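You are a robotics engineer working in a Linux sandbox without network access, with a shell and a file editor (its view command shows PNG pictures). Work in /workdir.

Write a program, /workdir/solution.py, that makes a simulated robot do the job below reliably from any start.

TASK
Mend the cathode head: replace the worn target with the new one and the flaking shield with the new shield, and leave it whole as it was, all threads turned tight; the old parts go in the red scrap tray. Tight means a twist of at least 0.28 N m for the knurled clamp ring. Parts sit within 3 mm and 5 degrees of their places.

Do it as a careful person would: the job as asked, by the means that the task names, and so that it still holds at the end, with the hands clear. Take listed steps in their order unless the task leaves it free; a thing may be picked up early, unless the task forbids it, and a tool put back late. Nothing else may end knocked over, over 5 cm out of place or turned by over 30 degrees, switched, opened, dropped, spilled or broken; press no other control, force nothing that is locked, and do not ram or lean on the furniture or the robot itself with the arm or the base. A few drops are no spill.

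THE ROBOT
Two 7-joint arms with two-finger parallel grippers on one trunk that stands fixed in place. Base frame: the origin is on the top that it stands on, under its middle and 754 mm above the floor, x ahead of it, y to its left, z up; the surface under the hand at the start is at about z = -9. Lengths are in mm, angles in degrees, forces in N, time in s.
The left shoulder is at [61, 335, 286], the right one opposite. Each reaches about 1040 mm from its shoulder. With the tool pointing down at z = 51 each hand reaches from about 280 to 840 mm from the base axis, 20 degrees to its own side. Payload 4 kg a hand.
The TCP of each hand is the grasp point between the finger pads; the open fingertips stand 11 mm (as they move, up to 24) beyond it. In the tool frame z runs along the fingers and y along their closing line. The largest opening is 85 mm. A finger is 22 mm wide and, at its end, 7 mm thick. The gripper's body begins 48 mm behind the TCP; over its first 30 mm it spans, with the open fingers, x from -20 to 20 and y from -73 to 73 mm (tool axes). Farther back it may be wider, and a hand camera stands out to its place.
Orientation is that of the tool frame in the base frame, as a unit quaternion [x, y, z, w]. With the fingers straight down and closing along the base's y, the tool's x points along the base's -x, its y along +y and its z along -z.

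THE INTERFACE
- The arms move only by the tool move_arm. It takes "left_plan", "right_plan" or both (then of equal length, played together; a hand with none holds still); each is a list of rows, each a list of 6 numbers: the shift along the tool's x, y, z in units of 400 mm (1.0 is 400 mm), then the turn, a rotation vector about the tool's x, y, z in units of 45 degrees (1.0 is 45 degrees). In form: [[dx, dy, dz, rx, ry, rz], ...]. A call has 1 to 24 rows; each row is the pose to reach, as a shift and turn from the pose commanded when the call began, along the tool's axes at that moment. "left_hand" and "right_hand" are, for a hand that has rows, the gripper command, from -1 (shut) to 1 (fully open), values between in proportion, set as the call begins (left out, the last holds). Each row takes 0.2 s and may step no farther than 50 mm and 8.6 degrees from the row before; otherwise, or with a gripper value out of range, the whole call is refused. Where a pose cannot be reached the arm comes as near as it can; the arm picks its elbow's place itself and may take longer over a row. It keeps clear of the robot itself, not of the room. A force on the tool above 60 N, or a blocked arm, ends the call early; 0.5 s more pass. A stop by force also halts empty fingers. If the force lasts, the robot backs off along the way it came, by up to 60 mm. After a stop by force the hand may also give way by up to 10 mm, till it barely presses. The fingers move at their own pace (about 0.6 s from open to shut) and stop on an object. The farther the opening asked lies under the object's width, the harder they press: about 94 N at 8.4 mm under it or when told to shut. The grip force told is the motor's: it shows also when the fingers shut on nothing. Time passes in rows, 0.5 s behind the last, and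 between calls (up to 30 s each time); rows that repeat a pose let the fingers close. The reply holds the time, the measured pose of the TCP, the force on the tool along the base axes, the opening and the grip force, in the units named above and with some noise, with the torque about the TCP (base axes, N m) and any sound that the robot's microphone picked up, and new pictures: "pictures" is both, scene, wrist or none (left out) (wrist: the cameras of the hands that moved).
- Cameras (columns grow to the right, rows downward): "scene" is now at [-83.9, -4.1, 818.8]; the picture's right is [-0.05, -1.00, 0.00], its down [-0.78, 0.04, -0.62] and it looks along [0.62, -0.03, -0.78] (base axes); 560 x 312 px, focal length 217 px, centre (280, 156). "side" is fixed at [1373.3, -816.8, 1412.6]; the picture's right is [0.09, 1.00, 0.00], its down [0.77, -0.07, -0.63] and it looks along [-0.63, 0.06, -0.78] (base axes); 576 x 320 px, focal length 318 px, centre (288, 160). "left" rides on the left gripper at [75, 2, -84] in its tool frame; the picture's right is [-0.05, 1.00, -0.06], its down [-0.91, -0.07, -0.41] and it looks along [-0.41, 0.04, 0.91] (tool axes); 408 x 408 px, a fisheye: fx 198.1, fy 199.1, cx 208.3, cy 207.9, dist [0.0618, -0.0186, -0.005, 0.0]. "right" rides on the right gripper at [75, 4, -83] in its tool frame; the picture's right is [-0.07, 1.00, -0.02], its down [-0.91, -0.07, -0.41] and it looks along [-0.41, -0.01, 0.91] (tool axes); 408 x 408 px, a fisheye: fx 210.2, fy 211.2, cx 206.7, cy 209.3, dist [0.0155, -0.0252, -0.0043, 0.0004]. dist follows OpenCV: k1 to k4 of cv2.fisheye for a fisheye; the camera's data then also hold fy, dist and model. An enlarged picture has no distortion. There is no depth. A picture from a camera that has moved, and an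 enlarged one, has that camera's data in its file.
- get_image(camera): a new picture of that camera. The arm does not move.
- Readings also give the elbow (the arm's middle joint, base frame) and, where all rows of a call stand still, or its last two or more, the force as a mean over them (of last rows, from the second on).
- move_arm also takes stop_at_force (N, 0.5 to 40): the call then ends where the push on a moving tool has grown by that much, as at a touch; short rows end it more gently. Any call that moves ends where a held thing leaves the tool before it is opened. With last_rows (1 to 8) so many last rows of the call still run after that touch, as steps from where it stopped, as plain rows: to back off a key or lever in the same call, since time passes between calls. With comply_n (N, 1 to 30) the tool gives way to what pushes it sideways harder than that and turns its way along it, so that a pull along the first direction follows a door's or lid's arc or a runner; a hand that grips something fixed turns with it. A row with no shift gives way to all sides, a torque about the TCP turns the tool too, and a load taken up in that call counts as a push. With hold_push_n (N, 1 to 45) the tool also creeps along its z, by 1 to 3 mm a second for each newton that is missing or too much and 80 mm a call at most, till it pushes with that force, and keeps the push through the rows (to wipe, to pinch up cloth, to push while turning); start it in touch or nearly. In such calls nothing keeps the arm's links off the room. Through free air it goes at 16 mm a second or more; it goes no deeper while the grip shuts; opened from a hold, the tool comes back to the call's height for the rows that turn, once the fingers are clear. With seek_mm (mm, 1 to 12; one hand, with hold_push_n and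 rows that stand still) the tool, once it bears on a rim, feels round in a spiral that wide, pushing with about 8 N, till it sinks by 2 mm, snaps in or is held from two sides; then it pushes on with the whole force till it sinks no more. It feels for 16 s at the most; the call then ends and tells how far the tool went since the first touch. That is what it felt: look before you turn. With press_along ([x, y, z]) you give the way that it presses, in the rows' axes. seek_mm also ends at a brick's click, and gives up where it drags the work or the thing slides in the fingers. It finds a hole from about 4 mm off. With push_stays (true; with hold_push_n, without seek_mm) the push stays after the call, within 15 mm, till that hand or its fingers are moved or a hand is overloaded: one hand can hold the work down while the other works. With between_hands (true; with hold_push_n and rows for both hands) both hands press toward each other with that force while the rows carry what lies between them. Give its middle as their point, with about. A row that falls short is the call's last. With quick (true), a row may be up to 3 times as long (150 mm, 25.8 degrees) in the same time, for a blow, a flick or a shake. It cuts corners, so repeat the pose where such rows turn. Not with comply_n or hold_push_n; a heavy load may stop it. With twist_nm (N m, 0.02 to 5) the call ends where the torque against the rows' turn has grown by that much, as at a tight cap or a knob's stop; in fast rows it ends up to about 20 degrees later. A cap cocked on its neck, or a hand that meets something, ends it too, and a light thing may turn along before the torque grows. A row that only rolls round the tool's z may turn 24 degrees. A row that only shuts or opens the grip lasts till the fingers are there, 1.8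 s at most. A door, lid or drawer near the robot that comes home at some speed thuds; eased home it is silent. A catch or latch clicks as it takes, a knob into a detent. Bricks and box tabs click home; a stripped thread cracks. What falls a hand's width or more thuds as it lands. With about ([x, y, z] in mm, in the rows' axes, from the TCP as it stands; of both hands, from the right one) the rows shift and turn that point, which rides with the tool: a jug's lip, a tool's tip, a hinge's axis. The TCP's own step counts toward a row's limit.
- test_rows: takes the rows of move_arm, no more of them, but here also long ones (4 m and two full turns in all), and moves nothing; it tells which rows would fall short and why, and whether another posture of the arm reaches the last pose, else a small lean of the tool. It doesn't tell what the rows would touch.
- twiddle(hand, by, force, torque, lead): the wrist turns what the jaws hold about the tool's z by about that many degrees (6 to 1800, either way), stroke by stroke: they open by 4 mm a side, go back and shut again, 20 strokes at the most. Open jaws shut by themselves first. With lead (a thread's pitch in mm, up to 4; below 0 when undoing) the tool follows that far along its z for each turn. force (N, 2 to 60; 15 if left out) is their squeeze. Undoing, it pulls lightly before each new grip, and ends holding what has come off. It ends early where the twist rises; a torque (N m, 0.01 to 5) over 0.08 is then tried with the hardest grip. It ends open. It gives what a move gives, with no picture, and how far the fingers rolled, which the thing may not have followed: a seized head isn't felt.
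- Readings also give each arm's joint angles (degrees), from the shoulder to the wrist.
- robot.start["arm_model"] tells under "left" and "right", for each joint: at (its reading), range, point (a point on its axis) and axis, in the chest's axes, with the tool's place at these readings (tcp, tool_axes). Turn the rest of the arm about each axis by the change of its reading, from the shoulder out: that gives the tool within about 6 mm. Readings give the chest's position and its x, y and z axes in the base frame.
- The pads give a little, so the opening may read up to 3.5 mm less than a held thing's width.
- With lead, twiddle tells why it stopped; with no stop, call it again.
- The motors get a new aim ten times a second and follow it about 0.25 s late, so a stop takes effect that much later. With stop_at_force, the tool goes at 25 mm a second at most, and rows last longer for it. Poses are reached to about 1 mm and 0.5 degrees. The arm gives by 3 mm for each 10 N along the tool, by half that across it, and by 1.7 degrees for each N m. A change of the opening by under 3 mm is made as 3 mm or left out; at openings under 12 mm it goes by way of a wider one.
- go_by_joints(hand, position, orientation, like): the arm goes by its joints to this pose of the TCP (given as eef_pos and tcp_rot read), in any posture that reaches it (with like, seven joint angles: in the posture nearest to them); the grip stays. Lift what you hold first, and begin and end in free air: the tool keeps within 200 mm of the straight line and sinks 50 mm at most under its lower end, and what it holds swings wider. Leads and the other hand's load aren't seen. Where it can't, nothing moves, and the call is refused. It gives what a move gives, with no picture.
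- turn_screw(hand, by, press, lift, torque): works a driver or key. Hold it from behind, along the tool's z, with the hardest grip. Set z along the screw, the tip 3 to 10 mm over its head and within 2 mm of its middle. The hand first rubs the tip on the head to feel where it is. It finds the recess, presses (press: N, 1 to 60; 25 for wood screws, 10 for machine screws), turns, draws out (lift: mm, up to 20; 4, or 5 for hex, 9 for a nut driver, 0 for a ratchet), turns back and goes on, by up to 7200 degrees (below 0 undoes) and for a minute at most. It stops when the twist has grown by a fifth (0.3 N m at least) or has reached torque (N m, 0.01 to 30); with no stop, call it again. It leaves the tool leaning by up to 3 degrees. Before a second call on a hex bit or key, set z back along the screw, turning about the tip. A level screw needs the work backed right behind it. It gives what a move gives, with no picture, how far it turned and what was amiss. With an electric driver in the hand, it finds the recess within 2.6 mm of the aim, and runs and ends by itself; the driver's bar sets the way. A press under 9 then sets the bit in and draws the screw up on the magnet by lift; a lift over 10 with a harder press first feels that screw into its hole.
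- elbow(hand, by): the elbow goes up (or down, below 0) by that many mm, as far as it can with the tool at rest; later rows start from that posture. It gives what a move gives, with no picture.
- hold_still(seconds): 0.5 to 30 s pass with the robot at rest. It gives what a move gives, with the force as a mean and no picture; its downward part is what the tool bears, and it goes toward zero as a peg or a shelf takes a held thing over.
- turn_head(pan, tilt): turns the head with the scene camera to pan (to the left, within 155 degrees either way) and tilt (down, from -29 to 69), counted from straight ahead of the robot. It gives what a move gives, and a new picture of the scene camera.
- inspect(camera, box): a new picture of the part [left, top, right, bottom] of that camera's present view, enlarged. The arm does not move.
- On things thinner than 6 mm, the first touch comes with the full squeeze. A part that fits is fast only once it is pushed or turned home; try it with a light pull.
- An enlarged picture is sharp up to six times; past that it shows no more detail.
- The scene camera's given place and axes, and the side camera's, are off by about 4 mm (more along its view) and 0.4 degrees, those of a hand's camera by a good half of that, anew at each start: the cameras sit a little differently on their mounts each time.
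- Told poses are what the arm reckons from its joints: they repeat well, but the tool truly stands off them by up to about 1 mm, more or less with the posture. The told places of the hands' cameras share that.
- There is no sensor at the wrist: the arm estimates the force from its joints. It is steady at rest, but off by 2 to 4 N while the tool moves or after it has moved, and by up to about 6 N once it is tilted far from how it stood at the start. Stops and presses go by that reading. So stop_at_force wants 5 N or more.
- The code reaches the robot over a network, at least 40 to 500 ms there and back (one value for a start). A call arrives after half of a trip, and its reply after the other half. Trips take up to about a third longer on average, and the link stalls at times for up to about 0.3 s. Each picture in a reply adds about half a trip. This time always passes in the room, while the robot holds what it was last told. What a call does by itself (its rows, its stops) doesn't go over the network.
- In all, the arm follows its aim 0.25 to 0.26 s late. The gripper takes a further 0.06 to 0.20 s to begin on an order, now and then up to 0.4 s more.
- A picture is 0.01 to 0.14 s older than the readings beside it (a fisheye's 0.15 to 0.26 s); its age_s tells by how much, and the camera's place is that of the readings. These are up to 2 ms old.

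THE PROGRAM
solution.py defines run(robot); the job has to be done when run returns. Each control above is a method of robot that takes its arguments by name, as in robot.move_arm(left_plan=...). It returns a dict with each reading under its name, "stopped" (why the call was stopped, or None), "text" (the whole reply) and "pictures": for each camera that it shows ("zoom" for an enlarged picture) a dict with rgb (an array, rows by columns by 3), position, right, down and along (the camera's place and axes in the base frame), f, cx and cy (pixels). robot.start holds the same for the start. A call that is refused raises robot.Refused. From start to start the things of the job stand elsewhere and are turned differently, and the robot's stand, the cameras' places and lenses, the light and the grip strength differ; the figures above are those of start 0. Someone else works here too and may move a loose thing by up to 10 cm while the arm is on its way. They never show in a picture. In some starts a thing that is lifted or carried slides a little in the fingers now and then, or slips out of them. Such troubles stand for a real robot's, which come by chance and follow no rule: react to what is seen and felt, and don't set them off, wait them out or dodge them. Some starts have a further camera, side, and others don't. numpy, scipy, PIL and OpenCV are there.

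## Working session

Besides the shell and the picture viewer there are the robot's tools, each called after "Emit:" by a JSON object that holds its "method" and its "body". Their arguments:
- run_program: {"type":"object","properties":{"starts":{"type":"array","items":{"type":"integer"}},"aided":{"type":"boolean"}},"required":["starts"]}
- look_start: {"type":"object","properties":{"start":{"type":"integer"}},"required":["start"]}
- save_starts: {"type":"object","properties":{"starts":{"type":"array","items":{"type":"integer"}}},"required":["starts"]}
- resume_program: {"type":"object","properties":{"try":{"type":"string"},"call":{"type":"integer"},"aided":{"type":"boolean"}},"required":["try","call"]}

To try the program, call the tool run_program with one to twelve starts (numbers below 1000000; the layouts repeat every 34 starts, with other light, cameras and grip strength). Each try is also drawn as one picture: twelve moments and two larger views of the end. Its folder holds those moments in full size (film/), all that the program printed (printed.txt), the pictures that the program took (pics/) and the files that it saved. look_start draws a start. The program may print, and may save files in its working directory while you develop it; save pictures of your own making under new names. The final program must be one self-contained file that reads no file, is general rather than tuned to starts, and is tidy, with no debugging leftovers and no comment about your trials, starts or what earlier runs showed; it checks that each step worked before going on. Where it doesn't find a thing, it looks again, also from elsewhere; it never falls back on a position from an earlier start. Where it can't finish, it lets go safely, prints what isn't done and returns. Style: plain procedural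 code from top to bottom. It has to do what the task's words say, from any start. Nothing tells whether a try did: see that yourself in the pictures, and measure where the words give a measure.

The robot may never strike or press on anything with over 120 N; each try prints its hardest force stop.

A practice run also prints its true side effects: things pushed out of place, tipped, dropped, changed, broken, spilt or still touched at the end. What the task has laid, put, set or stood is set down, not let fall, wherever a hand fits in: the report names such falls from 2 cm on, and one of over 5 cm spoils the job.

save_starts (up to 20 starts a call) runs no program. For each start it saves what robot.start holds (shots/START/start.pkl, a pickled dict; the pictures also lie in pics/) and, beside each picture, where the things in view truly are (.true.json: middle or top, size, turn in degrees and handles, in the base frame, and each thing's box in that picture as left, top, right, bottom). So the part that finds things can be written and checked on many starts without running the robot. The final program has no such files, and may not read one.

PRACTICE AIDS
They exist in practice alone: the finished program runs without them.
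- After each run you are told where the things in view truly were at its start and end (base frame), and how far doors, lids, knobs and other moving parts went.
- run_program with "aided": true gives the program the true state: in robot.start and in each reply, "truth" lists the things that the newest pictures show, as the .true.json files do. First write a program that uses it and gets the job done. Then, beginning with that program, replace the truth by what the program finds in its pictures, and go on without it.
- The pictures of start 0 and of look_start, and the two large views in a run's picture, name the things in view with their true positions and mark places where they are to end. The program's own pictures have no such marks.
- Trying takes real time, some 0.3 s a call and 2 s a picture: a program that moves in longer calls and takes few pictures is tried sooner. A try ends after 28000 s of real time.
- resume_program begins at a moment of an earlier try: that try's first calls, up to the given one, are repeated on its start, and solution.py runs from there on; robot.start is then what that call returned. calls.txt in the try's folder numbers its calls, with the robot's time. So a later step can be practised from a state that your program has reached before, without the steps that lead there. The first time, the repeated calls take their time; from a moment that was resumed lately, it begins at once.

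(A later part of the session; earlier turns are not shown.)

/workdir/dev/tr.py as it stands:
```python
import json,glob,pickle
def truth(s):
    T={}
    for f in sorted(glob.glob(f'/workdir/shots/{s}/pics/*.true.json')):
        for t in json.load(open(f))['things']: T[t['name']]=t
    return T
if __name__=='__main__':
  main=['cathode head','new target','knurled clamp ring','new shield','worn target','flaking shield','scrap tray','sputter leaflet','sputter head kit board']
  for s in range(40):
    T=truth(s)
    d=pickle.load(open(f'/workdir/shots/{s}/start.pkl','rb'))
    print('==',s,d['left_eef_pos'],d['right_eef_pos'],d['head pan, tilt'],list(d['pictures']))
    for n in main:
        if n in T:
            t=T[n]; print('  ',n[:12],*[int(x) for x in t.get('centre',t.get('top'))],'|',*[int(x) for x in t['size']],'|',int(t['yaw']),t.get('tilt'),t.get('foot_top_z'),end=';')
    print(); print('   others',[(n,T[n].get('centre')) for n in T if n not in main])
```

View /workdir/dev/m.png

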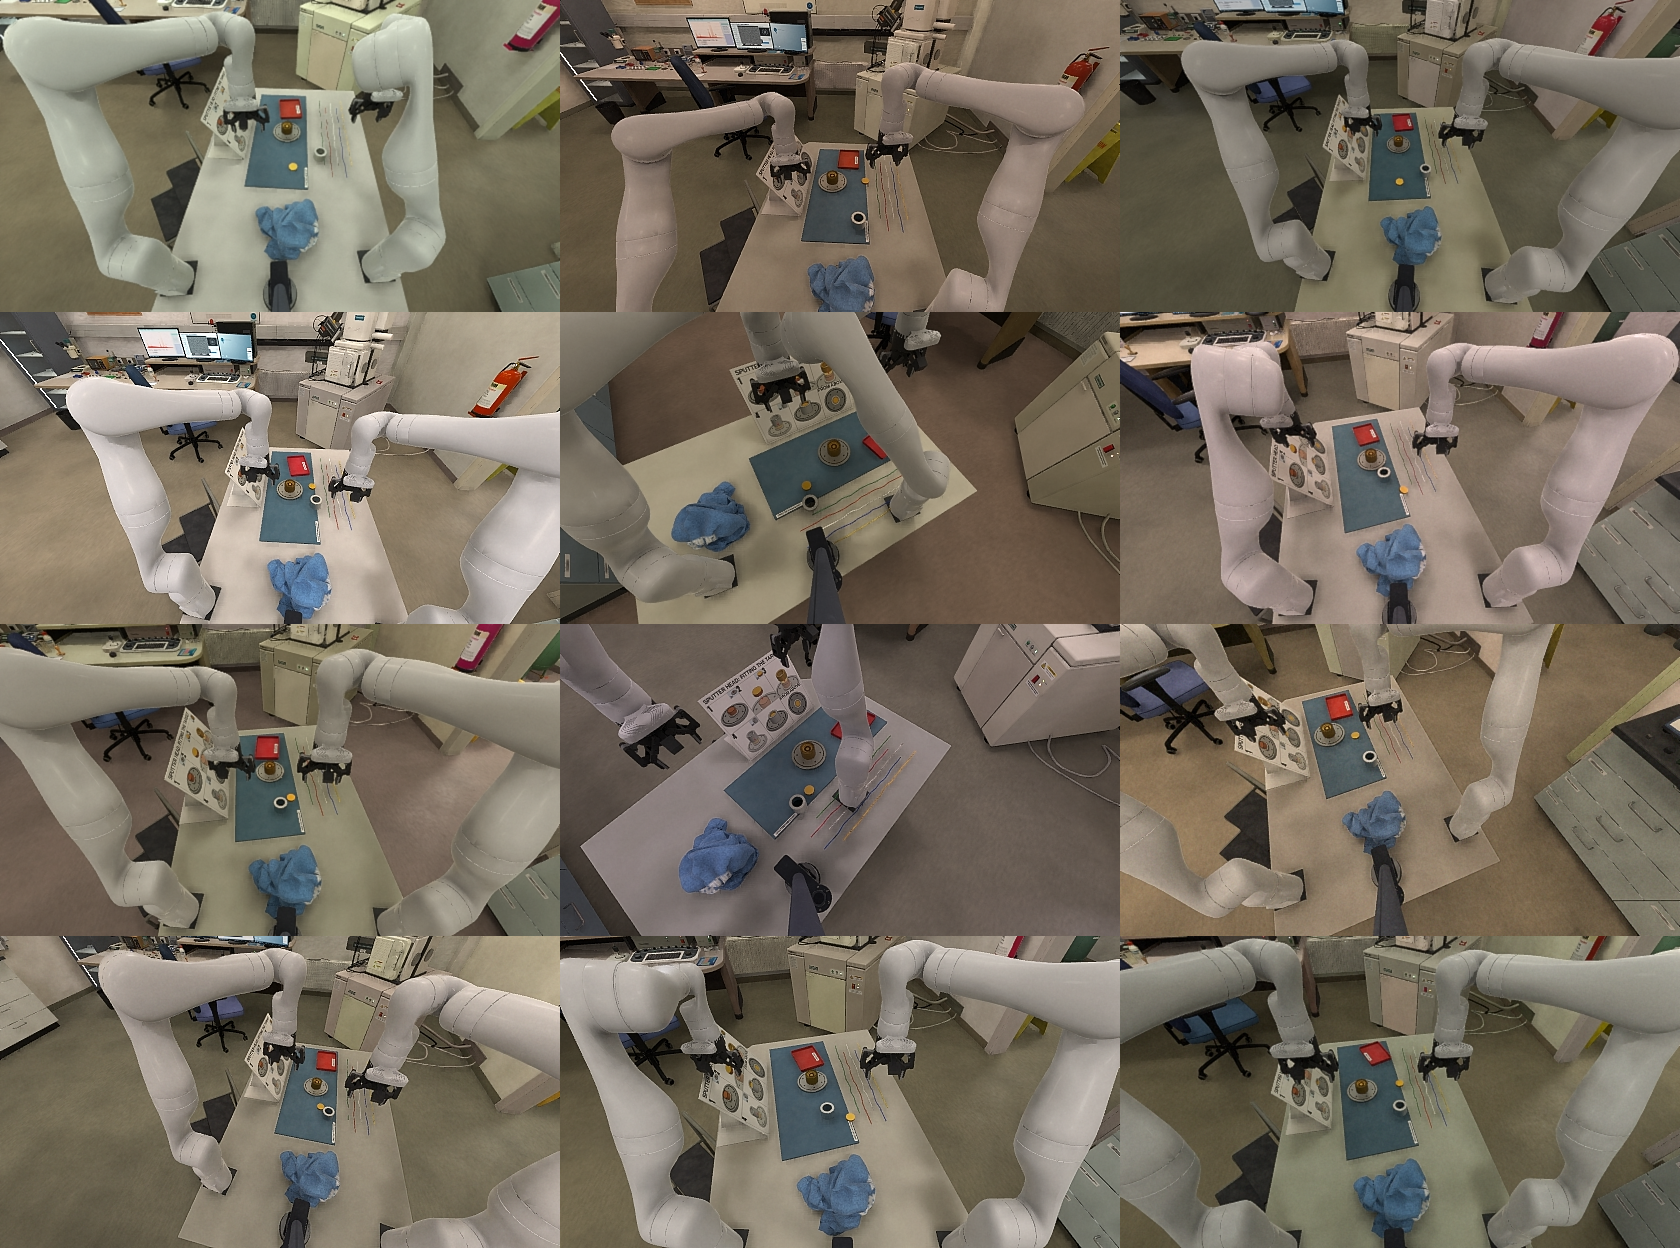

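```bash
cd /workdir; cat > dev/tab.py <<'E'
import sys; sys.path.insert(0,'dev')
from tr import *
for s in range(40):
    T=truth(s)
    d=pickle.load(open(f'/workdir/shots/{s}/start.pkl','rb'))
    def p(n,z=False):
        if n not in T: return '?'
        t=T[n]; c=t.get('centre',t.get('top'))
        return f"{int(c[0])},{int(c[1])}"+(f" f{int(t['foot_top_z'][0])} t{t['tilt']}" if z else f" y{int(t['yaw'])}")
    print(s,'H',p('cathode head',1),int(T['cathode head']['size'][0]),'| T',p('new target',1),'| S',p('new shield',1),'| tray',p('scrap tray'),'| leaf',p('sputter leaflet'),len(d['pictures']))
E
python3 dev/tab.py
```

```text
0 H 712,-75 f-1 t0 142 | T 488,-87 f-1 t0 | S 549,-220 f-9 t0 | tray 892,-109 y180 | leaf 760,205 y-7 4
1 H 734,-90 f5 t0 155 | T 713,-267 f5 t0 | S 461,-171 f5 t0 | tray 907,-212 y166 | leaf 769,131 y-13 4
2 H 719,97 f0 t0 138 | T 460,63 f0 t0 | S 531,-62 f0 t0 | tray 921,92 y-165 | leaf 646,358 y8 4
3 H 652,97 f-2 t0 151 | T 701,-29 f-2 t0 | S 575,-53 f-2 t0 | tray 866,75 y-162 | leaf 694,351 y8 4
4 H 368,-174 f5 t0 136 | T 262,-22 f5 t0 | S 186,-14 f-4 t13 | tray 348,-396 y111 | leaf 640,-118 y-81 4
5 H 667,119 f-1 t0 147 | T 477,-35 f-9 t20 | S 553,53 f-1 t0 | tray 860,163 y-159 | leaf 586,421 y15 4
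6 H 688,115 f3 t0 139 | T 535,4 f3 t0 | S 479,47 f3 t0 | tray 867,147 y-176 | leaf 608,408 y11 4
7 H 303,-362 f2 t0 141 | T 195,-245 f2 t0 | S 183,-176 f2 t0 | tray 252,-596 y97 | leaf 561,-389 y-91 4
8 H 712,74 f0 t0 154 | T 662,-48 f0 t0 | S 482,-78 f0 t0 | tray 899,-11 y-180 | leaf 710,300 y0 4
9 H 669,70 f7 t0 136 | T 541,17 f7 t0 | S 500,-26 f7 t0 | tray 908,51 y-171 | leaf 704,359 y7 4
10 H 735,141 f0 t0 139 | T 530,-33 f0 t0 | S 550,62 f0 t0 | tray 901,180 y-154 | leaf 628,430 y13 4
11 H 669,110 f4 t0 140 | T 702,-64 f4 t0 | S 540,-53 f4 t0 | tray 933,50 y26 | leaf 665,340 y5 4
12 H 706,-94 f1 t0 155 | T 458,-232 f-8 t13 | S 660,-276 f-9 t10 | tray 882,-218 y169 | leaf 668,155 y-14 4
13 H 335,-310 f0 t0 143 | T 169,-302 f-8 t0 | S 199,-157 f-8 t10 | tray 364,-508 y95 | leaf 638,-308 y-84 4
14 H 675,-165 f6 t0 154 | T 461,-215 f6 t0 | S 458,-144 f6 t0 | tray 881,-202 y173 | leaf 743,130 y-12 4
15 H 306,-240 f4 t0 146 | T 308,-109 f4 t0 | S 225,-124 f4 t0 | tray 322,-411 y-80 | leaf 621,-214 y-88 4
16 H 654,79 f2 t0 143 | T 477,-104 f2 t0 | S 437,-33 f2 t0 | tray 877,36 y-178 | leaf 632,328 y6 4
17 H 665,88 f2 t0 140 | T 571,-10 f2 t0 | S 472,-64 f2 t0 | tray 886,63 y-5 | leaf 667,339 y4 4
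18 H 658,236 f-1 t0 152 | T 654,111 f-1 t0 | S 568,8 f-10 t10 | tray 884,210 y-174 | leaf 610,460 y14 4
19 H 662,-70 f-1 t0 142 | T 612,-162 f-1 t0 | S 561,-257 f-11 t10 | tray 850,-184 y170 | leaf 729,146 y-11 4
20 H 696,37 f5 t0 134 | T 601,-122 f5 t0 | S 458,-99 f5 t0 | tray 887,-77 y0 | leaf 684,267 y-2 4
21 H 694,159 f-1 t0 135 | T 542,9 f-1 t0 | S 651,-19 f-10 t10 | tray 878,122 y-171 | leaf 641,400 y11 4
22 H 716,38 f7 t0 155 | T 614,-26 f7 t0 | S 510,-87 f7 t0 | tray 914,26 y-168 | leaf 679,318 y4 4
23 H 717,50 f5 t0 153 | T 501,-38 f5 t0 | S 624,-95 f5 t0 | tray 936,4 y178 | leaf 718,310 y1 4
24 H 672,-89 f0 t0 155 | T 484,-5 f0 t0 | S 461,-187 f-9 t11 | tray 894,-123 y-103 | leaf 708,220 y-7 4
25 H 676,-93 f0 t0 134 | T 555,-136 f0 t0 | S 453,-169 f0 t0 | tray 865,-190 y175 | leaf 732,153 y-11 4
26 H 410,-268 f7 t0 138 | T 260,-168 f7 t0 | S 205,-122 f7 t0 | tray 499,-480 y120 | leaf 645,-91 y-60 4
27 H 686,234 f1 t0 133 | T 662,95 f1 t0 | S 562,18 f1 t0 | tray 890,192 y-177 | leaf 622,466 y13 4
28 H 670,171 f8 t0 145 | T 495,10 f8 t0 | S 603,17 f8 t0 | tray 904,162 y-170 | leaf 605,422 y12 4
29 H 726,-120 f0 t0 154 | T 471,-220 f0 t0 | S 493,-137 f0 t0 | tray 889,-234 y54 | leaf 779,115 y-15 4
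30 H 709,-40 f2 t0 134 | T 548,-109 f2 t0 | S 479,-113 f2 t0 | tray 928,-88 y178 | leaf 727,235 y-3 4
31 H 713,41 f3 t0 147 | T 462,60 f3 t0 | S 659,-73 f3 t0 | tray 917,42 y177 | leaf 679,335 y5 4
32 H 664,95 f-2 t0 155 | T 536,33 f-2 t0 | S 476,-17 f-2 t0 | tray 885,100 y-178 | leaf 597,376 y8 4
33 H 396,-175 f2 t0 137 | T 288,61 f2 t0 | S 194,26 f-8 t11 | tray 297,-346 y95 | leaf 608,-179 y-92 4
34 H 712,-75 f-1 t0 142 | T 488,-87 f-1 t0 | S 549,-220 f-9 t0 | tray 892,-109 y180 | leaf 760,205 y-7 4
35 H 734,-90 f5 t0 155 | T 713,-267 f5 t0 | S 461,-171 f5 t0 | tray 907,-212 y166 | leaf ? 4
36 H 719,97 f0 t0 138 | T 460,63 f0 t0 | S 531,-62 f0 t0 | tray 921,92 y-165 | leaf 646,358 y8 4
37 H 652,97 f-2 t0 151 | T 701,-29 f-2 t0 | S 575,-53 f-2 t0 | tray 866,75 y-162 | leaf 694,351 y8 4
38 H 368,-174 f5 t0 136 | T 262,-22 f5 t0 | S 182,-15 f-4 t11 | tray 348,-396 y111 | leaf 640,-118 y-81 4
39 H 667,119 f-1 t0 147 | T 477,-35 f-9 t20 | S 553,53 f-1 t0 | tray 860,163 y-159 | leaf 586,421 y15 4
```

```bash
cd /workdir; cat > dev/base.py <<'E'
import numpy as np, cv2, pickle
from scipy.spatial.transform import Rotation as Rot
S={}
def take(r):
    S['r']=r
    if 'truth' in r and r['truth']:
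        tt=r['truth']['things'] if isinstance(r['truth'],dict) else r['truth']
        for t in tt: S.setdefault('T',{})[t['name']]=t
    return r
def pose(h):
    r=S['r']; return np.array(r[h+'_eef_pos'],float), Rot.from_quat(r[h+'_tcp_rot']).as_matrix()
def down(yaw=0,pitch=0):
    return (Rot.from_euler('z',yaw,degrees=True)*Rot.from_euler('y',180-pitch,degrees=True)).as_matrix()
def show(h,tag=''):
    r=S['r']; p,R=pose(h)
    print(tag,'t',r['time_s'],'p',p,'z',R[:,2].round(3),'yaw',round(np.degrees(np.arctan2(-R[0,1],R[1,1])),1),'F',r[h+'_wrist_force'],'T',r[h+'_torque'],'w',r[h+'_gripper_width'],'g',r[h+'_grip_force'],'j',r[h+'_joint angles'],'stop',r['stopped'])
def move(h,p,R=None,grip=None,step=40,hold=0,**kw):
    p0,R0=pose(h)
    if R is None: R=R0
    d=R0.T@(np.array(p,float)-p0); rv=Rot.from_matrix(R0.T@R).as_rotvec(degrees=True)
    n=int(max(1,np.ceil(np.linalg.norm(d)/step),np.ceil(np.linalg.norm(rv)/8)))
    if n+hold>24:
        f=20/n
        move(h,p0+R0@d*f,R0@Rot.from_rotvec(rv*f,degrees=True).as_matrix(),grip,step*1.01)
        return move(h,p,R,grip,step,hold,**kw)
    rows=[list(map(float,np.r_[d*min(i+1,n)/n/400,rv*min(i+1,n)/n/45])) for i in range(n+hold)]
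    a={h+'_plan':rows}
    if grip is not None: a[h+'_hand']=float(grip/42.5-1)
    return take(S['robot'].move_arm(**a,**kw))
def begin(robot):
    S['robot']=robot; take(robot.start)
def C(n):
    t=S['T'][n]; return np.array(t.get('centre',t.get('top')),float)
E
cat dev/base.py > solution.py; cat >> solution.py <<'E'
def run(robot):
    begin(robot)
    print(type(robot.start['truth']))
    robot.inspect(camera='scene',box=[130,10,270,150])
    H=C('cathode head')
    r=move('right',[H[0]+20,H[1],200],down(0),pictures='both'); show('right'); print(r['text'])
    r=robot.inspect(camera='right',box=[100,60,310,270]); print(r['text']); print({k:v for k,v in r['pictures']['zoom'].items() if k!='rgb'},r['pictures']['zoom']['rgb'].shape, r.keys())
    r=move('right',[H[0]+20,H[1],110],down(0),pictures='wrist'); show('right')
    r=robot.inspect(camera='right',box=[100,100,310,310])
    r=move('right',[H[0]+75,H[1],110],down(0),pictures='wrist'); show('right')
    r=robot.inspect(camera='right',box=[130,50,280,200])
    r=move('right',[H[0]-40,H[1],110],down(0,20),pictures='wrist'); show('right')
    r=robot.inspect(camera='right',box=[100,100,310,310])
    r=move('right',[H[0]+40,H[1],200],down(0,50),pictures='wrist'); show('right')
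    r=robot.inspect(camera='right',box=[80,80,330,330])
    for n in ['new target','new shield']:
        P=C(n)
        r=move('left',[P[0]+20,P[1]+100,200],down(0,0)); show('left')
        break
E
```

```text
(no output)
```

Emit:
{"method": "run_program", "body": {"starts": [7], "aided": true}}

```text
start 7: the program ran to its end; ended at 15 s after 12 calls; force stops 0; side effects: none; picture: runs/003_start7/film.png
truly, at the start (base frame, mm): cathode head middle [303.0, -362.0, 23.0], turned -74.0 degrees; new target middle [195.0, -245.0, 7.0], turned -95.0 degrees; knurled clamp ring middle [303.0, -362.0, 44.0], turned -74.0 degrees; new shield middle [183.0, -176.0, 24.0], turned 98.0 degrees; worn target middle [303.0, -362.0, 47.0], turned -74.0 degrees; flaking shield middle [303.0, -362.0, 38.0], turned -74.0 degrees; scrap tray top [252.0, -596.0, 6.0], turned 97.0 degrees; sputter leaflet middle [561.0, -389.0, 117.0], turned -91.0 degrees; sputter head kit board middle [303.0, -376.0, -2.0], turned -92.0 degrees; blue lab t-shirt middle [247.0, 122.0, 38.0], its own corners (two of the hem, then the upper outer ends) [[254.0, 28.0, -2.0], [228.0, 133.0, -4.0], [375.0, 39.0, 6.0], [186.0, 53.0, -5.0]], the middle of its top edge [281.0, 232.0, -1.0], 12% lying open; red scrap tray middle [252.0, -596.0, 12.0], turned 97.0 degrees
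truly, at the end (base frame, mm): cathode head middle [303.0, -362.0, 23.0], turned -74.0 degrees; new target middle [195.0, -245.0, 7.0], turned -95.0 degrees; knurled clamp ring middle [303.0, -362.0, 44.0], turned -74.0 degrees; new shield middle [183.0, -176.0, 24.0], turned 98.0 degrees; worn target middle [303.0, -362.0, 47.0], turned -74.0 degrees; flaking shield middle [303.0, -362.0, 38.0], turned -74.0 degrees; scrap tray top [252.0, -596.0, 6.0], turned 97.0 degrees; sputter head kit board middle [303.0, -376.0, -2.0], turned -92.0 degrees; sputter leaflet middle [561.0, -389.0, 117.0], turned -91.0 degrees; red scrap tray middle [252.0, -596.0, 12.0], turned 97.0 degrees; blue lab t-shirt middle [247.0, 122.0, 38.0], its own corners (two of the hem, then the upper outer ends) [[254.0, 28.0, -2.0], [228.0, 133.0, -4.0], [375.0, 39.0, 6.0], [186.0, 53.0, -5.0]], the middle of its top edge [281.0, 232.0, -1.0], 12% lying open
<class 'list'>
 t 2.3 p [ 322.8 -362.2  200.2] z [ 0.    -0.002 -1.   ] yaw 0.1 F [-0.3, -1.1, 0.8] T [0.04, 0.05, -0.11] w 85.2 g 0.0 j [40.4, 2.1, 49.8, 127.3, -1.9, 51.3, -169.3] stop None
time_s: 2.3
left_eef_pos: [373.5, -43.0, 343.6]
left_tcp_rot: [0.0, 1.0, 0.0, 0.0]
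left_wrist_force: [0.0, 0.0, -0.4]
left_torque: [0.01, 0.02, 0.02]
left_gripper_width: 85.2
left_grip_force: 0.1
left_joint angles: [50.8, 24.3, 1.7, 68.7, -0.7, 87.0, 130.8]
left_elbow: [174.1, 199.0, 668.9]
right_eef_pos: [322.8, -362.2, 200.2]
right_tcp_rot: [-0.001, 1.0, -0.001, 0.0]
right_wrist_force: [-0.3, -1.1, 0.8]
right_torque: [0.04, 0.05, -0.11]
right_gripper_width: 85.2
right_grip_force: 0.0
right_joint angles: [40.4, 2.1, 49.8, 127.3, -1.9, 51.3, -169.3]
right_elbow: [80.1, -323.0, 706.0]
right joints allow a turn about the tool's z of: [0.0, -340.0]
chest position: [-0.0, 0.2, 285.8]
chest axes: [[1.0, 0.0, 0.0], [0.0, 1.0, 0.0], [0.0, 0.0, 1.0]]
head pan, tilt: [-51.2, 63.7]
1.46 times; it has an f, cx and cy of its own
{'position': array([ 244.4, -367.6,  282.1]), 'right': array([ 0.0723,  0.9972, -0.0156]), 'down': array([ 0.9147, -0.0601,  0.3998]), 'along': array([ 0.3978, -0.0433, -0.9165]), 'f': 308.5, 'cx': 216.6, 'cy': 291.6, 'age_s': 0.196} (408, 408, 3) dict_keys(['stopped', 'text', '1.46 times; it has an f, cx and cy of its own', 'truth', 'pictures'])
 t 4.5 p [ 323.1 -361.6  109.6] z [-0.002 -0.002 -1.   ] yaw 0.0 F [-2.7, -1.6, 0.3] T [0.34, -0.1, -0.11] w 85.2 g 0.0 j [28.3, 17.9, 43.7, 136.3, -22.9, 32.7, -146.5] stop None
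 t 6.3 p [ 378.2 -362.2  109.6] z [-0.002 -0.    -1.   ] yaw 0.1 F [-2.5, -2.3, -0.1] T [0.19, -0.26, -0.26] w 85.2 g 0.0 j [26.1, 23.6, 41.7, 127.2, -25.8, 37.7, -145.8] stop None
 t 9.8 p [ 319.6 -361.8  110.4] z [ 0.181 -0.    -0.983] yaw -0.2 F [-2.5, 0.2, -0.9] T [0.11, -0.33, -0.09] w 85.2 g 0.1 j [-5.9, 10.0, 3.7, 145.1, -8.8, 14.7, -162.6] stop None
 t 11.8 p [ 322.1 -362.2  114.6] z [ 0.199  0.002 -0.98 ] yaw -0.2 F [-2.1, -0.4, 0.4] T [0.1, -0.22, -0.1] w 85.2 g 0.1 j [-24.5, 10.0, -16.9, 144.7, 4.7, 14.3, -176.5] stop None
 t 14.5 p [ 214.3 -145.6  200.2] z [ 0.     0.002 -1.   ] yaw -0.0 F [1.5, 0.8, 0.0] T [0.0, 0.34, 0.08] w 85.2 g 0.0 j [70.8, 31.1, -1.7, 84.6, 1.0, 64.3, 107.3] stop None
```

```bash
cd /workdir; ls -R runs/003_start7; cat runs/003_start7/calls.txt | cut -c1-200; cat > dev/mont.py <<'E'
import sys
from PIL import Image, ImageDraw
def mont(fs,out,cols=4,size=408):
    ims=[Image.open(f).convert('RGB') if isinstance(f,str) else Image.fromarray(f) for f in fs]
    ims=[i.resize((size,int(size*i.height/i.width)),Image.BICUBIC) for i in ims]
    h=max(i.height for i in ims)
    W=Image.new('RGB',(cols*size,h*((len(ims)+cols-1)//cols)))
    for k,i in enumerate(ims):
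        if isinstance(fs[k],str): ImageDraw.Draw(i).text((2,2),fs[k].replace('runs/','').replace('pics/',''),fill=(255,255,0))
        W.paste(i,((k%cols)*size,(k//cols)*h))
    W.save(out)
if __name__=='__main__':
    mont(sys.argv[3:],'/workdir/dev/m.png',int(sys.argv[1]),int(sys.argv[2]))
E
python3 dev/mont.py 4 408 $(ls runs/003_start7/pics/*.png | grep -v 000_)
```

```text
runs/003_start7:
calls.txt
film
film.png
pics
printed.txt
solution.py

runs/003_start7/film:
00_0s.png
01_0s.png
02_2s.png
03_2s.png
04_2s.png
05_2s.png
06_10s.png
07_10s.png
08_10s.png
09_10s.png
10_15s.png
11_15s.png

runs/003_start7/pics:
000_left.json
000_left.png
000_right.json
000_right.png
000_scene.json
000_scene.png
000_side.json
000_side.png
001_zoom.json
001_zoom.png
002_right.json
002_right.png
002_scene.json
002_scene.png
003_zoom.json
003_zoom.png
004_right.json
004_right.png
005_zoom.json
005_zoom.png
006_right.json
006_right.png
007_zoom.json
007_zoom.png
008_right.json
008_right.png
010_zoom.json
010_zoom.png
011_right.json
011_right.png
012_zoom.json
012_zoom.png
1 0.2 s inspect
2 2.3 s move_arm
3 2.9 s inspect
4 4.5 s move_arm
5 4.9 s inspect
6 6.3 s move_arm
7 6.8 s inspect
8 9.8 s move_arm
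9 10.3 s inspect
10 11.8 s move_arm
11 12.2 s inspect
12 14.5 s move_arm
```

View /workdir/dev/m.png

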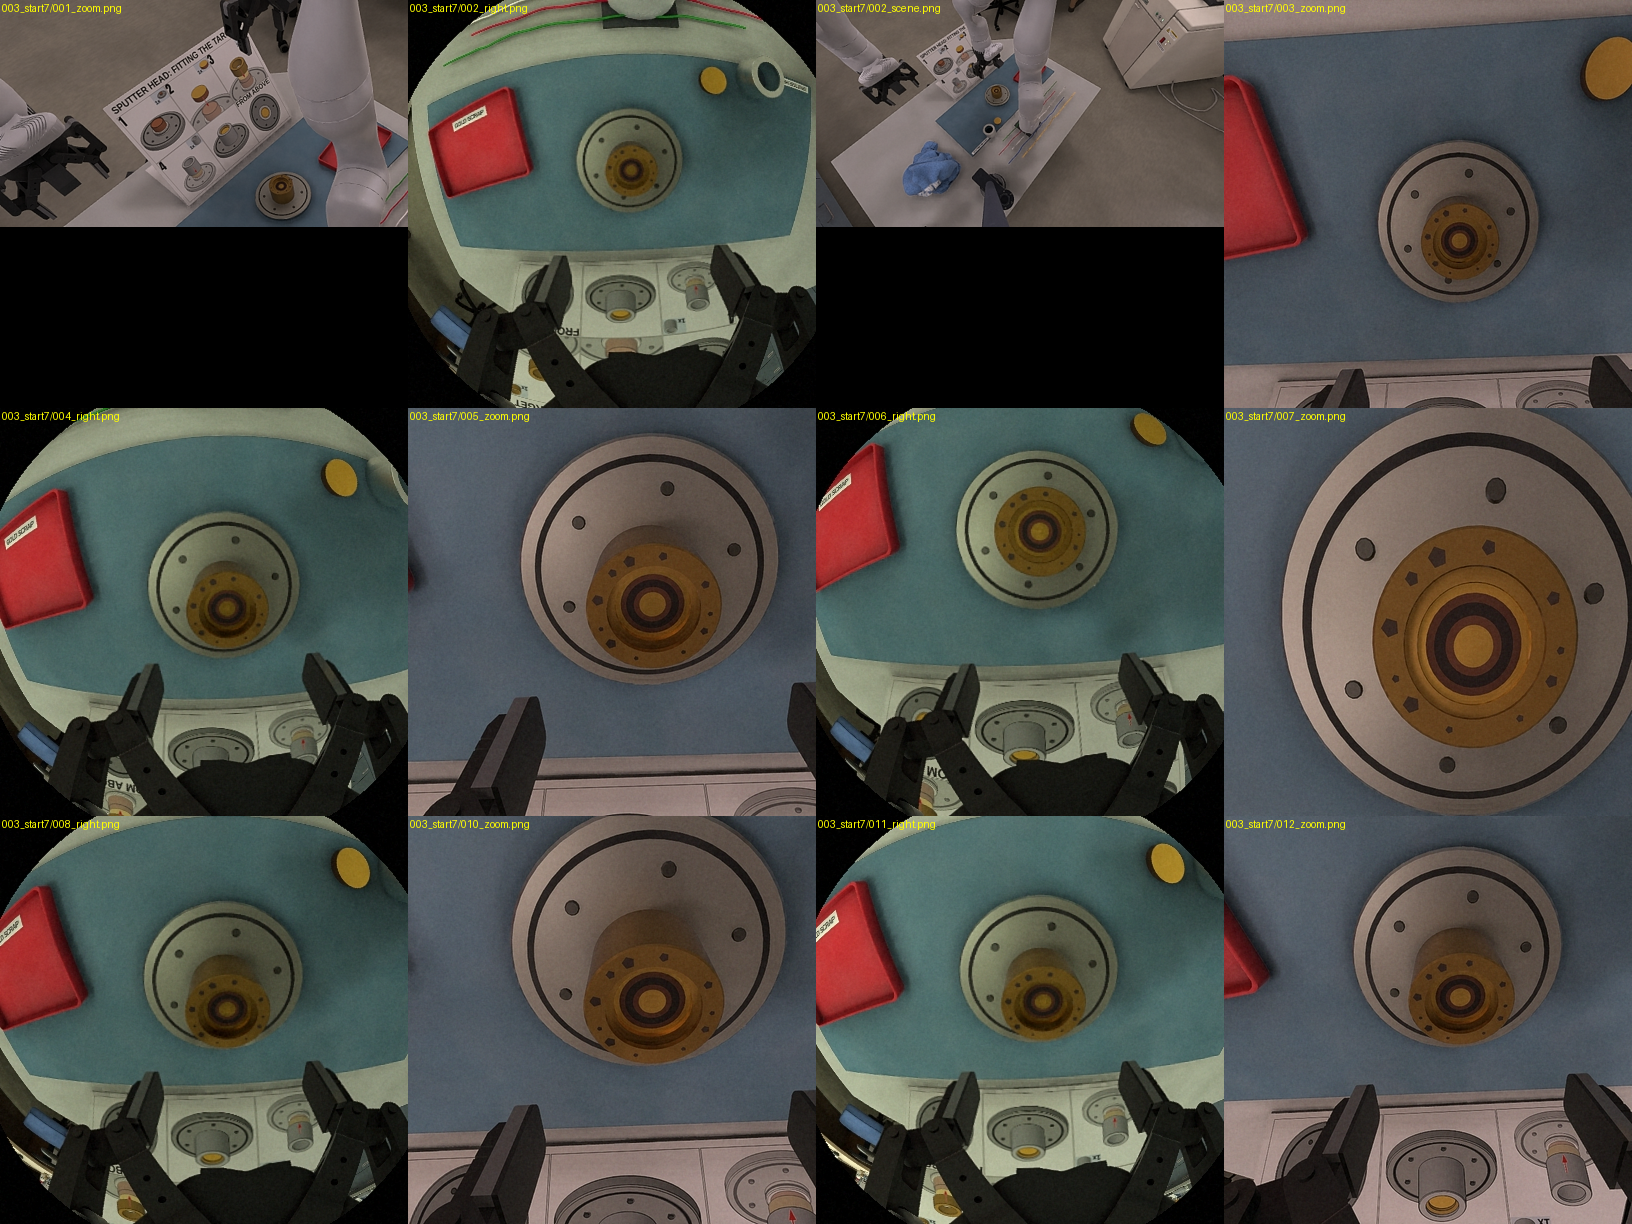

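```bash
cd /workdir; cat dev/base.py > solution.py; cat >> solution.py <<'E'
def proj(c,P):
    d=np.array(P,float)-c['position']; x,y,z=d@c['right'],d@c['down'],d@c['along']
    if c.get('model')=='fisheye':
        r=np.hypot(x,y); t=np.arctan2(r,z); k=c['dist']; td=t*(1+k[0]*t**2+k[1]*t**4+k[2]*t**6+k[3]*t**8)
        return np.array([c['cx']+c['f']*td*x/r,c['cy']+c['fy']*td*y/r])
    return np.array([c['cx']+c['f']*x/z,c['cy']+c['f']*y/z])
def zoom(cam,P,half):
    c=S['robot'].get_image(camera=cam)['pictures'][cam]
    u,v=proj(c,P)
    return S['robot'].inspect(camera=cam,box=[int(max(0,u-half)),int(max(0,v-half)),int(u+half),int(v+half)])
def run(robot):
    begin(robot)
    H=C('cathode head'); top=S['T']['flaking shield']['foot_top_z'][1]
    robot.inspect(camera='scene',box=[135,45,215,105])
    robot.inspect(camera='scene',box=[180,25,260,85])
    robot.inspect(camera='scene',box=[160,80,240,140])
    robot.inspect(camera='scene',box=[190,55,270,115])
    r=move('right',[H[0],H[1],150],down(-30)); show('right')
    r=move('right',[H[0],H[1],top-8],down(-30)); show('right')
    r=move('right',[H[0],H[1],top-8],down(-30),grip=55,hold=4,pictures='wrist'); show('right')
    for dz in [3,8,15,25,40,60]:
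        r=move('right',[H[0],H[1],top-8+dz],down(-30),step=5,hold=2); show('right')
    zoom('right',[H[0],H[1],top+20],110)
    zoom('side',[H[0],H[1],top+20],25)
    zoom('scene',[H[0],H[1],top+20],25)
    print(r['text'])
E
```

```text
(no output)
```

Emit:
{"method": "run_program", "body": {"starts": [7], "aided": true}}

```text
start 7: the program ran to its end; ended at 21 s after 19 calls; force stops 0; side effects: sputter flaking is still touched; picture: runs/004_start7/film.png
truly, at the start (base frame, mm): cathode head middle [303.0, -362.0, 23.0], turned -74.0 degrees; new target middle [195.0, -245.0, 7.0], turned -95.0 degrees; knurled clamp ring middle [303.0, -362.0, 44.0], turned -74.0 degrees; new shield middle [183.0, -176.0, 24.0], turned 98.0 degrees; worn target middle [303.0, -362.0, 47.0], turned -74.0 degrees; flaking shield middle [303.0, -362.0, 38.0], turned -74.0 degrees; scrap tray top [252.0, -596.0, 6.0], turned 97.0 degrees; sputter leaflet middle [561.0, -389.0, 117.0], turned -91.0 degrees; sputter head kit board middle [303.0, -376.0, -2.0], turned -92.0 degrees; blue lab t-shirt middle [247.0, 122.0, 38.0], its own corners (two of the hem, then the upper outer ends) [[254.0, 28.0, -2.0], [228.0, 133.0, -4.0], [375.0, 39.0, 6.0], [186.0, 53.0, -5.0]], the middle of its top edge [281.0, 232.0, -1.0], 12% lying open; red scrap tray middle [252.0, -596.0, 12.0], turned 97.0 degrees
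truly, at the end (base frame, mm): cathode head middle [303.0, -362.0, 23.0], turned -74.0 degrees; new target middle [195.0, -245.0, 7.0], turned -95.0 degrees; knurled clamp ring middle [303.0, -362.0, 44.0], turned -74.0 degrees; new shield middle [183.0, -176.0, 24.0], turned 98.0 degrees; worn target middle [303.0, -362.0, 47.0], turned -74.0 degrees; flaking shield middle [304.0, -362.0, 97.0], turned -74.0 degrees; scrap tray top [252.0, -596.0, 6.0], turned 97.0 degrees; sputter head kit board middle [303.0, -376.0, -2.0], turned -92.0 degrees; sputter leaflet middle [561.0, -389.0, 117.0], turned -91.0 degrees; red scrap tray middle [252.0, -596.0, 12.0], turned 97.0 degrees; blue lab t-shirt middle [247.0, 122.0, 38.0], its own corners (two of the hem, then the upper outer ends) [[254.0, 28.0, -2.0], [228.0, 133.0, -4.0], [375.0, 39.0, 6.0], [186.0, 53.0, -5.0]], the middle of its top edge [281.0, 232.0, -1.0], 12% lying open
3.3 -362.2  149.6] z [-0.003 -0.003 -1.   ] yaw -29.7 F [-0.6, -2.2, -1.2] T [0.46, 0.08, 0.05] w 85.2 g 0.0 j [58.2, 15.2, 79.3, 136.2, -21.8, 43.1, -172.7] stop None
 t 5.6 p [ 302.9 -361.6   52.1] z [ 0.002 -0.001 -1.   ] yaw -30.3 F [-1.9, -0.7, 0.7] T [0.15, -0.22, -0.01] w 85.2 g 0.0 j [26.5, 29.9, 46.2, 143.9, -57.7, 25.4, -139.5] stop None
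 t 7.4 p [ 302.7 -362.1   52.6] z [ 0.002 -0.001 -1.   ] yaw -30.3 F [-3.9, -1.7, 0.4] T [0.02, -0.2, 0.0] w 57.3 g 25.3 j [26.6, 29.9, 46.4, 144.0, -57.5, 25.4, -139.7] stop None
 t 8.9 p [ 302.9 -361.9   54.6] z [-0.001  0.004 -1.   ] yaw -29.8 F [-1.8, 0.1, -0.4] T [-0.04, -0.2, -0.09] w 57.3 g 25.1 j [27.0, 29.8, 47.2, 143.5, -56.0, 26.3, -140.5] stop None
 t 10.5 p [ 303.8 -361.8   60.2] z [-0.003  0.003 -1.   ] yaw -29.8 F [-1.6, -3.1, -1.1] T [0.47, -0.15, -0.12] w 57.3 g 25.2 j [28.8, 29.0, 49.3, 143.1, -53.3, 27.4, -143.0] stop None
 t 12.2 p [ 302.7 -362.2   66.9] z [ 0.002 -0.001 -1.   ] yaw -30.3 F [-0.9, 0.8, 0.5] T [0.04, -0.26, -0.1] w 57.3 g 24.9 j [31.0, 27.8, 51.8, 143.2, -50.8, 28.1, -145.8] stop None
 t 13.9 p [ 302.9 -361.7   77.3] z [ 0.002 -0.001 -1.   ] yaw -29.8 F [-1.4, 0.0, -1.5] T [0.29, -0.24, -0.21] w 57.3 g 24.9 j [34.0, 26.2, 55.2, 142.5, -46.4, 30.0, -149.3] stop None
 t 15.8 p [ 302.7 -362.5   91.7] z [ 0.002 -0.001 -1.   ] yaw -29.8 F [-0.3, -2.2, -1.2] T [0.48, 0.01, -0.15] w 57.3 g 25.0 j [38.2, 24.1, 60.1, 141.5, -40.8, 32.7, -154.1] stop None
 t 18.0 p [ 303.3 -361.6  111.4] z [ 0.002 -0.001 -1.   ] yaw -30.3 F [-1.0, -0.7, -0.9] T [0.12, -0.07, -0.26] w 57.3 g 24.9 j [45.5, 21.8, 68.3, 139.9, -35.0, 37.0, -159.8] stop None
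time_s: 18.0
left_eef_pos: [373.5, -43.1, 343.5]
left_tcp_rot: [0.0, 1.0, 0.0, 0.0]
left_wrist_force: [0.5, 0.1, -0.6]
left_mean force: [0.38, 0.03, -0.63]
left_torque: [0.0, 0.08, 0.01]
left_gripper_width: 85.2
left_grip_force: 0.1
left_joint angles: [50.8, 24.3, 1.7, 68.7, -0.7, 87.1, 130.8]
left_elbow: [174.0, 198.9, 669.0]
right_eef_pos: [303.3, -361.6, 111.4]
right_tcp_rot: [0.261, 0.965, 0.0, 0.001]
right_wrist_force: [-1.0, -0.7, -0.9]
right_mean force: [-0.96, -0.52, -0.78]
right_torque: [0.12, -0.07, -0.26]
right_gripper_width: 57.3
right_grip_force: 24.9
right_joint angles: [45.5, 21.8, 68.3, 139.9, -35.0, 37.0, -159.8]
right_elbow: [179.9, -221.0, 674.0]
right joints allow a turn about the tool's z of: [40.0, -360.0]
chest position: [-0.0, 0.2, 285.8]
chest axes: [[1.0, 0.0, 0.0], [0.0, 1.0, 0.0], [0.0, 0.0, 1.0]]
head pan, tilt: [-51.2, 63.7]
```

```bash
cd /workdir; python3 dev/mont.py 3 560 $(ls runs/004_start7/pics/*zoom.png  runs/004_start7/pics/*right.png| grep -v 000_)
```

```text
(no output)
```

View /workdir/dev/m.png

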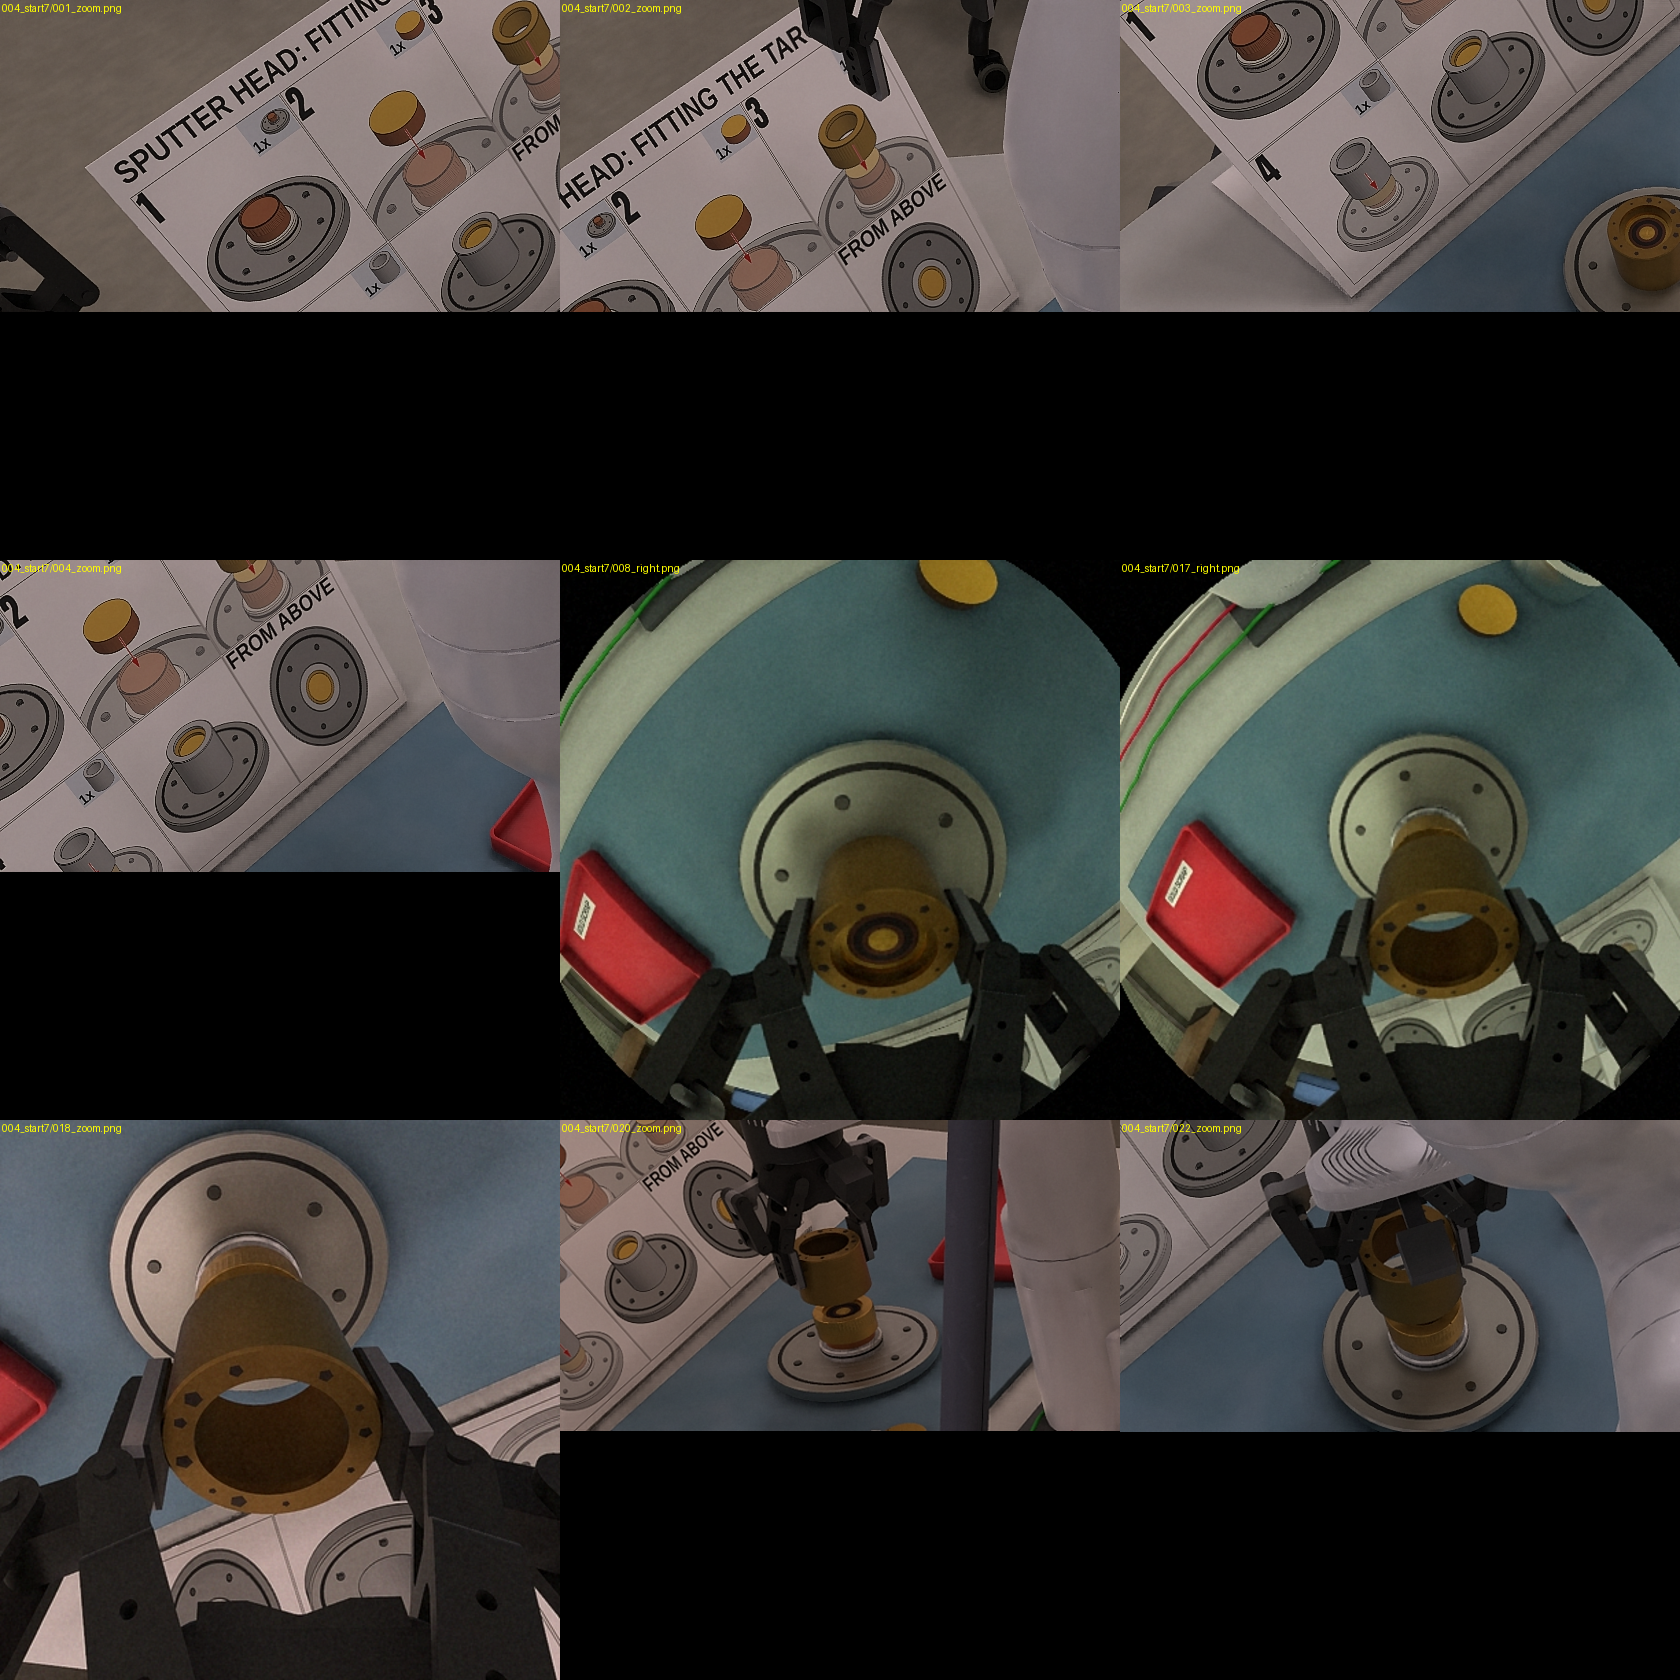

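```bash
cd /workdir; cat >> dev/base.py <<'E'
def proj(c,P):
    d=np.array(P,float)-c['position']; x,y,z=d@c['right'],d@c['down'],d@c['along']
    if c.get('model')=='fisheye':
        r=np.hypot(x,y); t=np.arctan2(r,z); k=c['dist']; td=t*(1+k[0]*t**2+k[1]*t**4+k[2]*t**6+k[3]*t**8)
        return np.array([c['cx']+c['f']*td*x/r,c['cy']+c['fy']*td*y/r])
    return np.array([c['cx']+c['f']*x/z,c['cy']+c['f']*y/z])
def zoom(cam,P,half):
    r=S['robot'].get_image(camera=cam); c=r['pictures'][cam]
    for t in r.get('truth',[]): S.setdefault('T',{})[t['name']]=t
    u,v=proj(c,P)
    return S['robot'].inspect(camera=cam,box=[int(max(0,u-half)),int(max(0,v-half)),int(u+half),int(v+half)])
def extra(r):
    print('   >>',[l for l in r['text'].split('\n') if not l.startswith(('left_','right_','chest','head pan','time_s'))])
def tr(*ns):
    for n in ns:
        t=S['T'][n]; print('   true',n,t['centre'],t['yaw'],t['tilt'],t['foot_top_z'])
E
cat dev/base.py > solution.py; cat >> solution.py <<'E'
def run(robot):
    begin(robot)
    h='right'
    H=np.array([303,-362,23.]); Y=-30
    move(h,[252,-630,111],down(Y-20)); 
    move(h,[252,-630,55],down(Y-20))
    r=move(h,[252,-630,30],down(Y-20),step=3,stop_at_force=6); show(h,'set'); extra(r)
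    r=move(h,pose(h)[0],grip=80,hold=3); show(h,'open')
    move(h,[252,-630,120],down(Y-20))
    move(h,[H[0]+65,H[1]-37,100],down(Y))
    zoom(h,[H[0],H[1],55],50)
    move(h,[H[0],H[1],100],down(Y))
    zoom(h,[H[0],H[1],40],60)
    move(h,[H[0],H[1],54],down(Y),grip=60); show(h,'at ring')
    r=take(robot.twiddle(hand=h,by=-1800,force=30,torque=1.0,lead=-1.5)); show(h,'tw'); extra(r)
    zoom('side',[H[0],H[1],50],18); tr('cathode head','knurled clamp ring','worn target')
E
```

```text
(no output)
```

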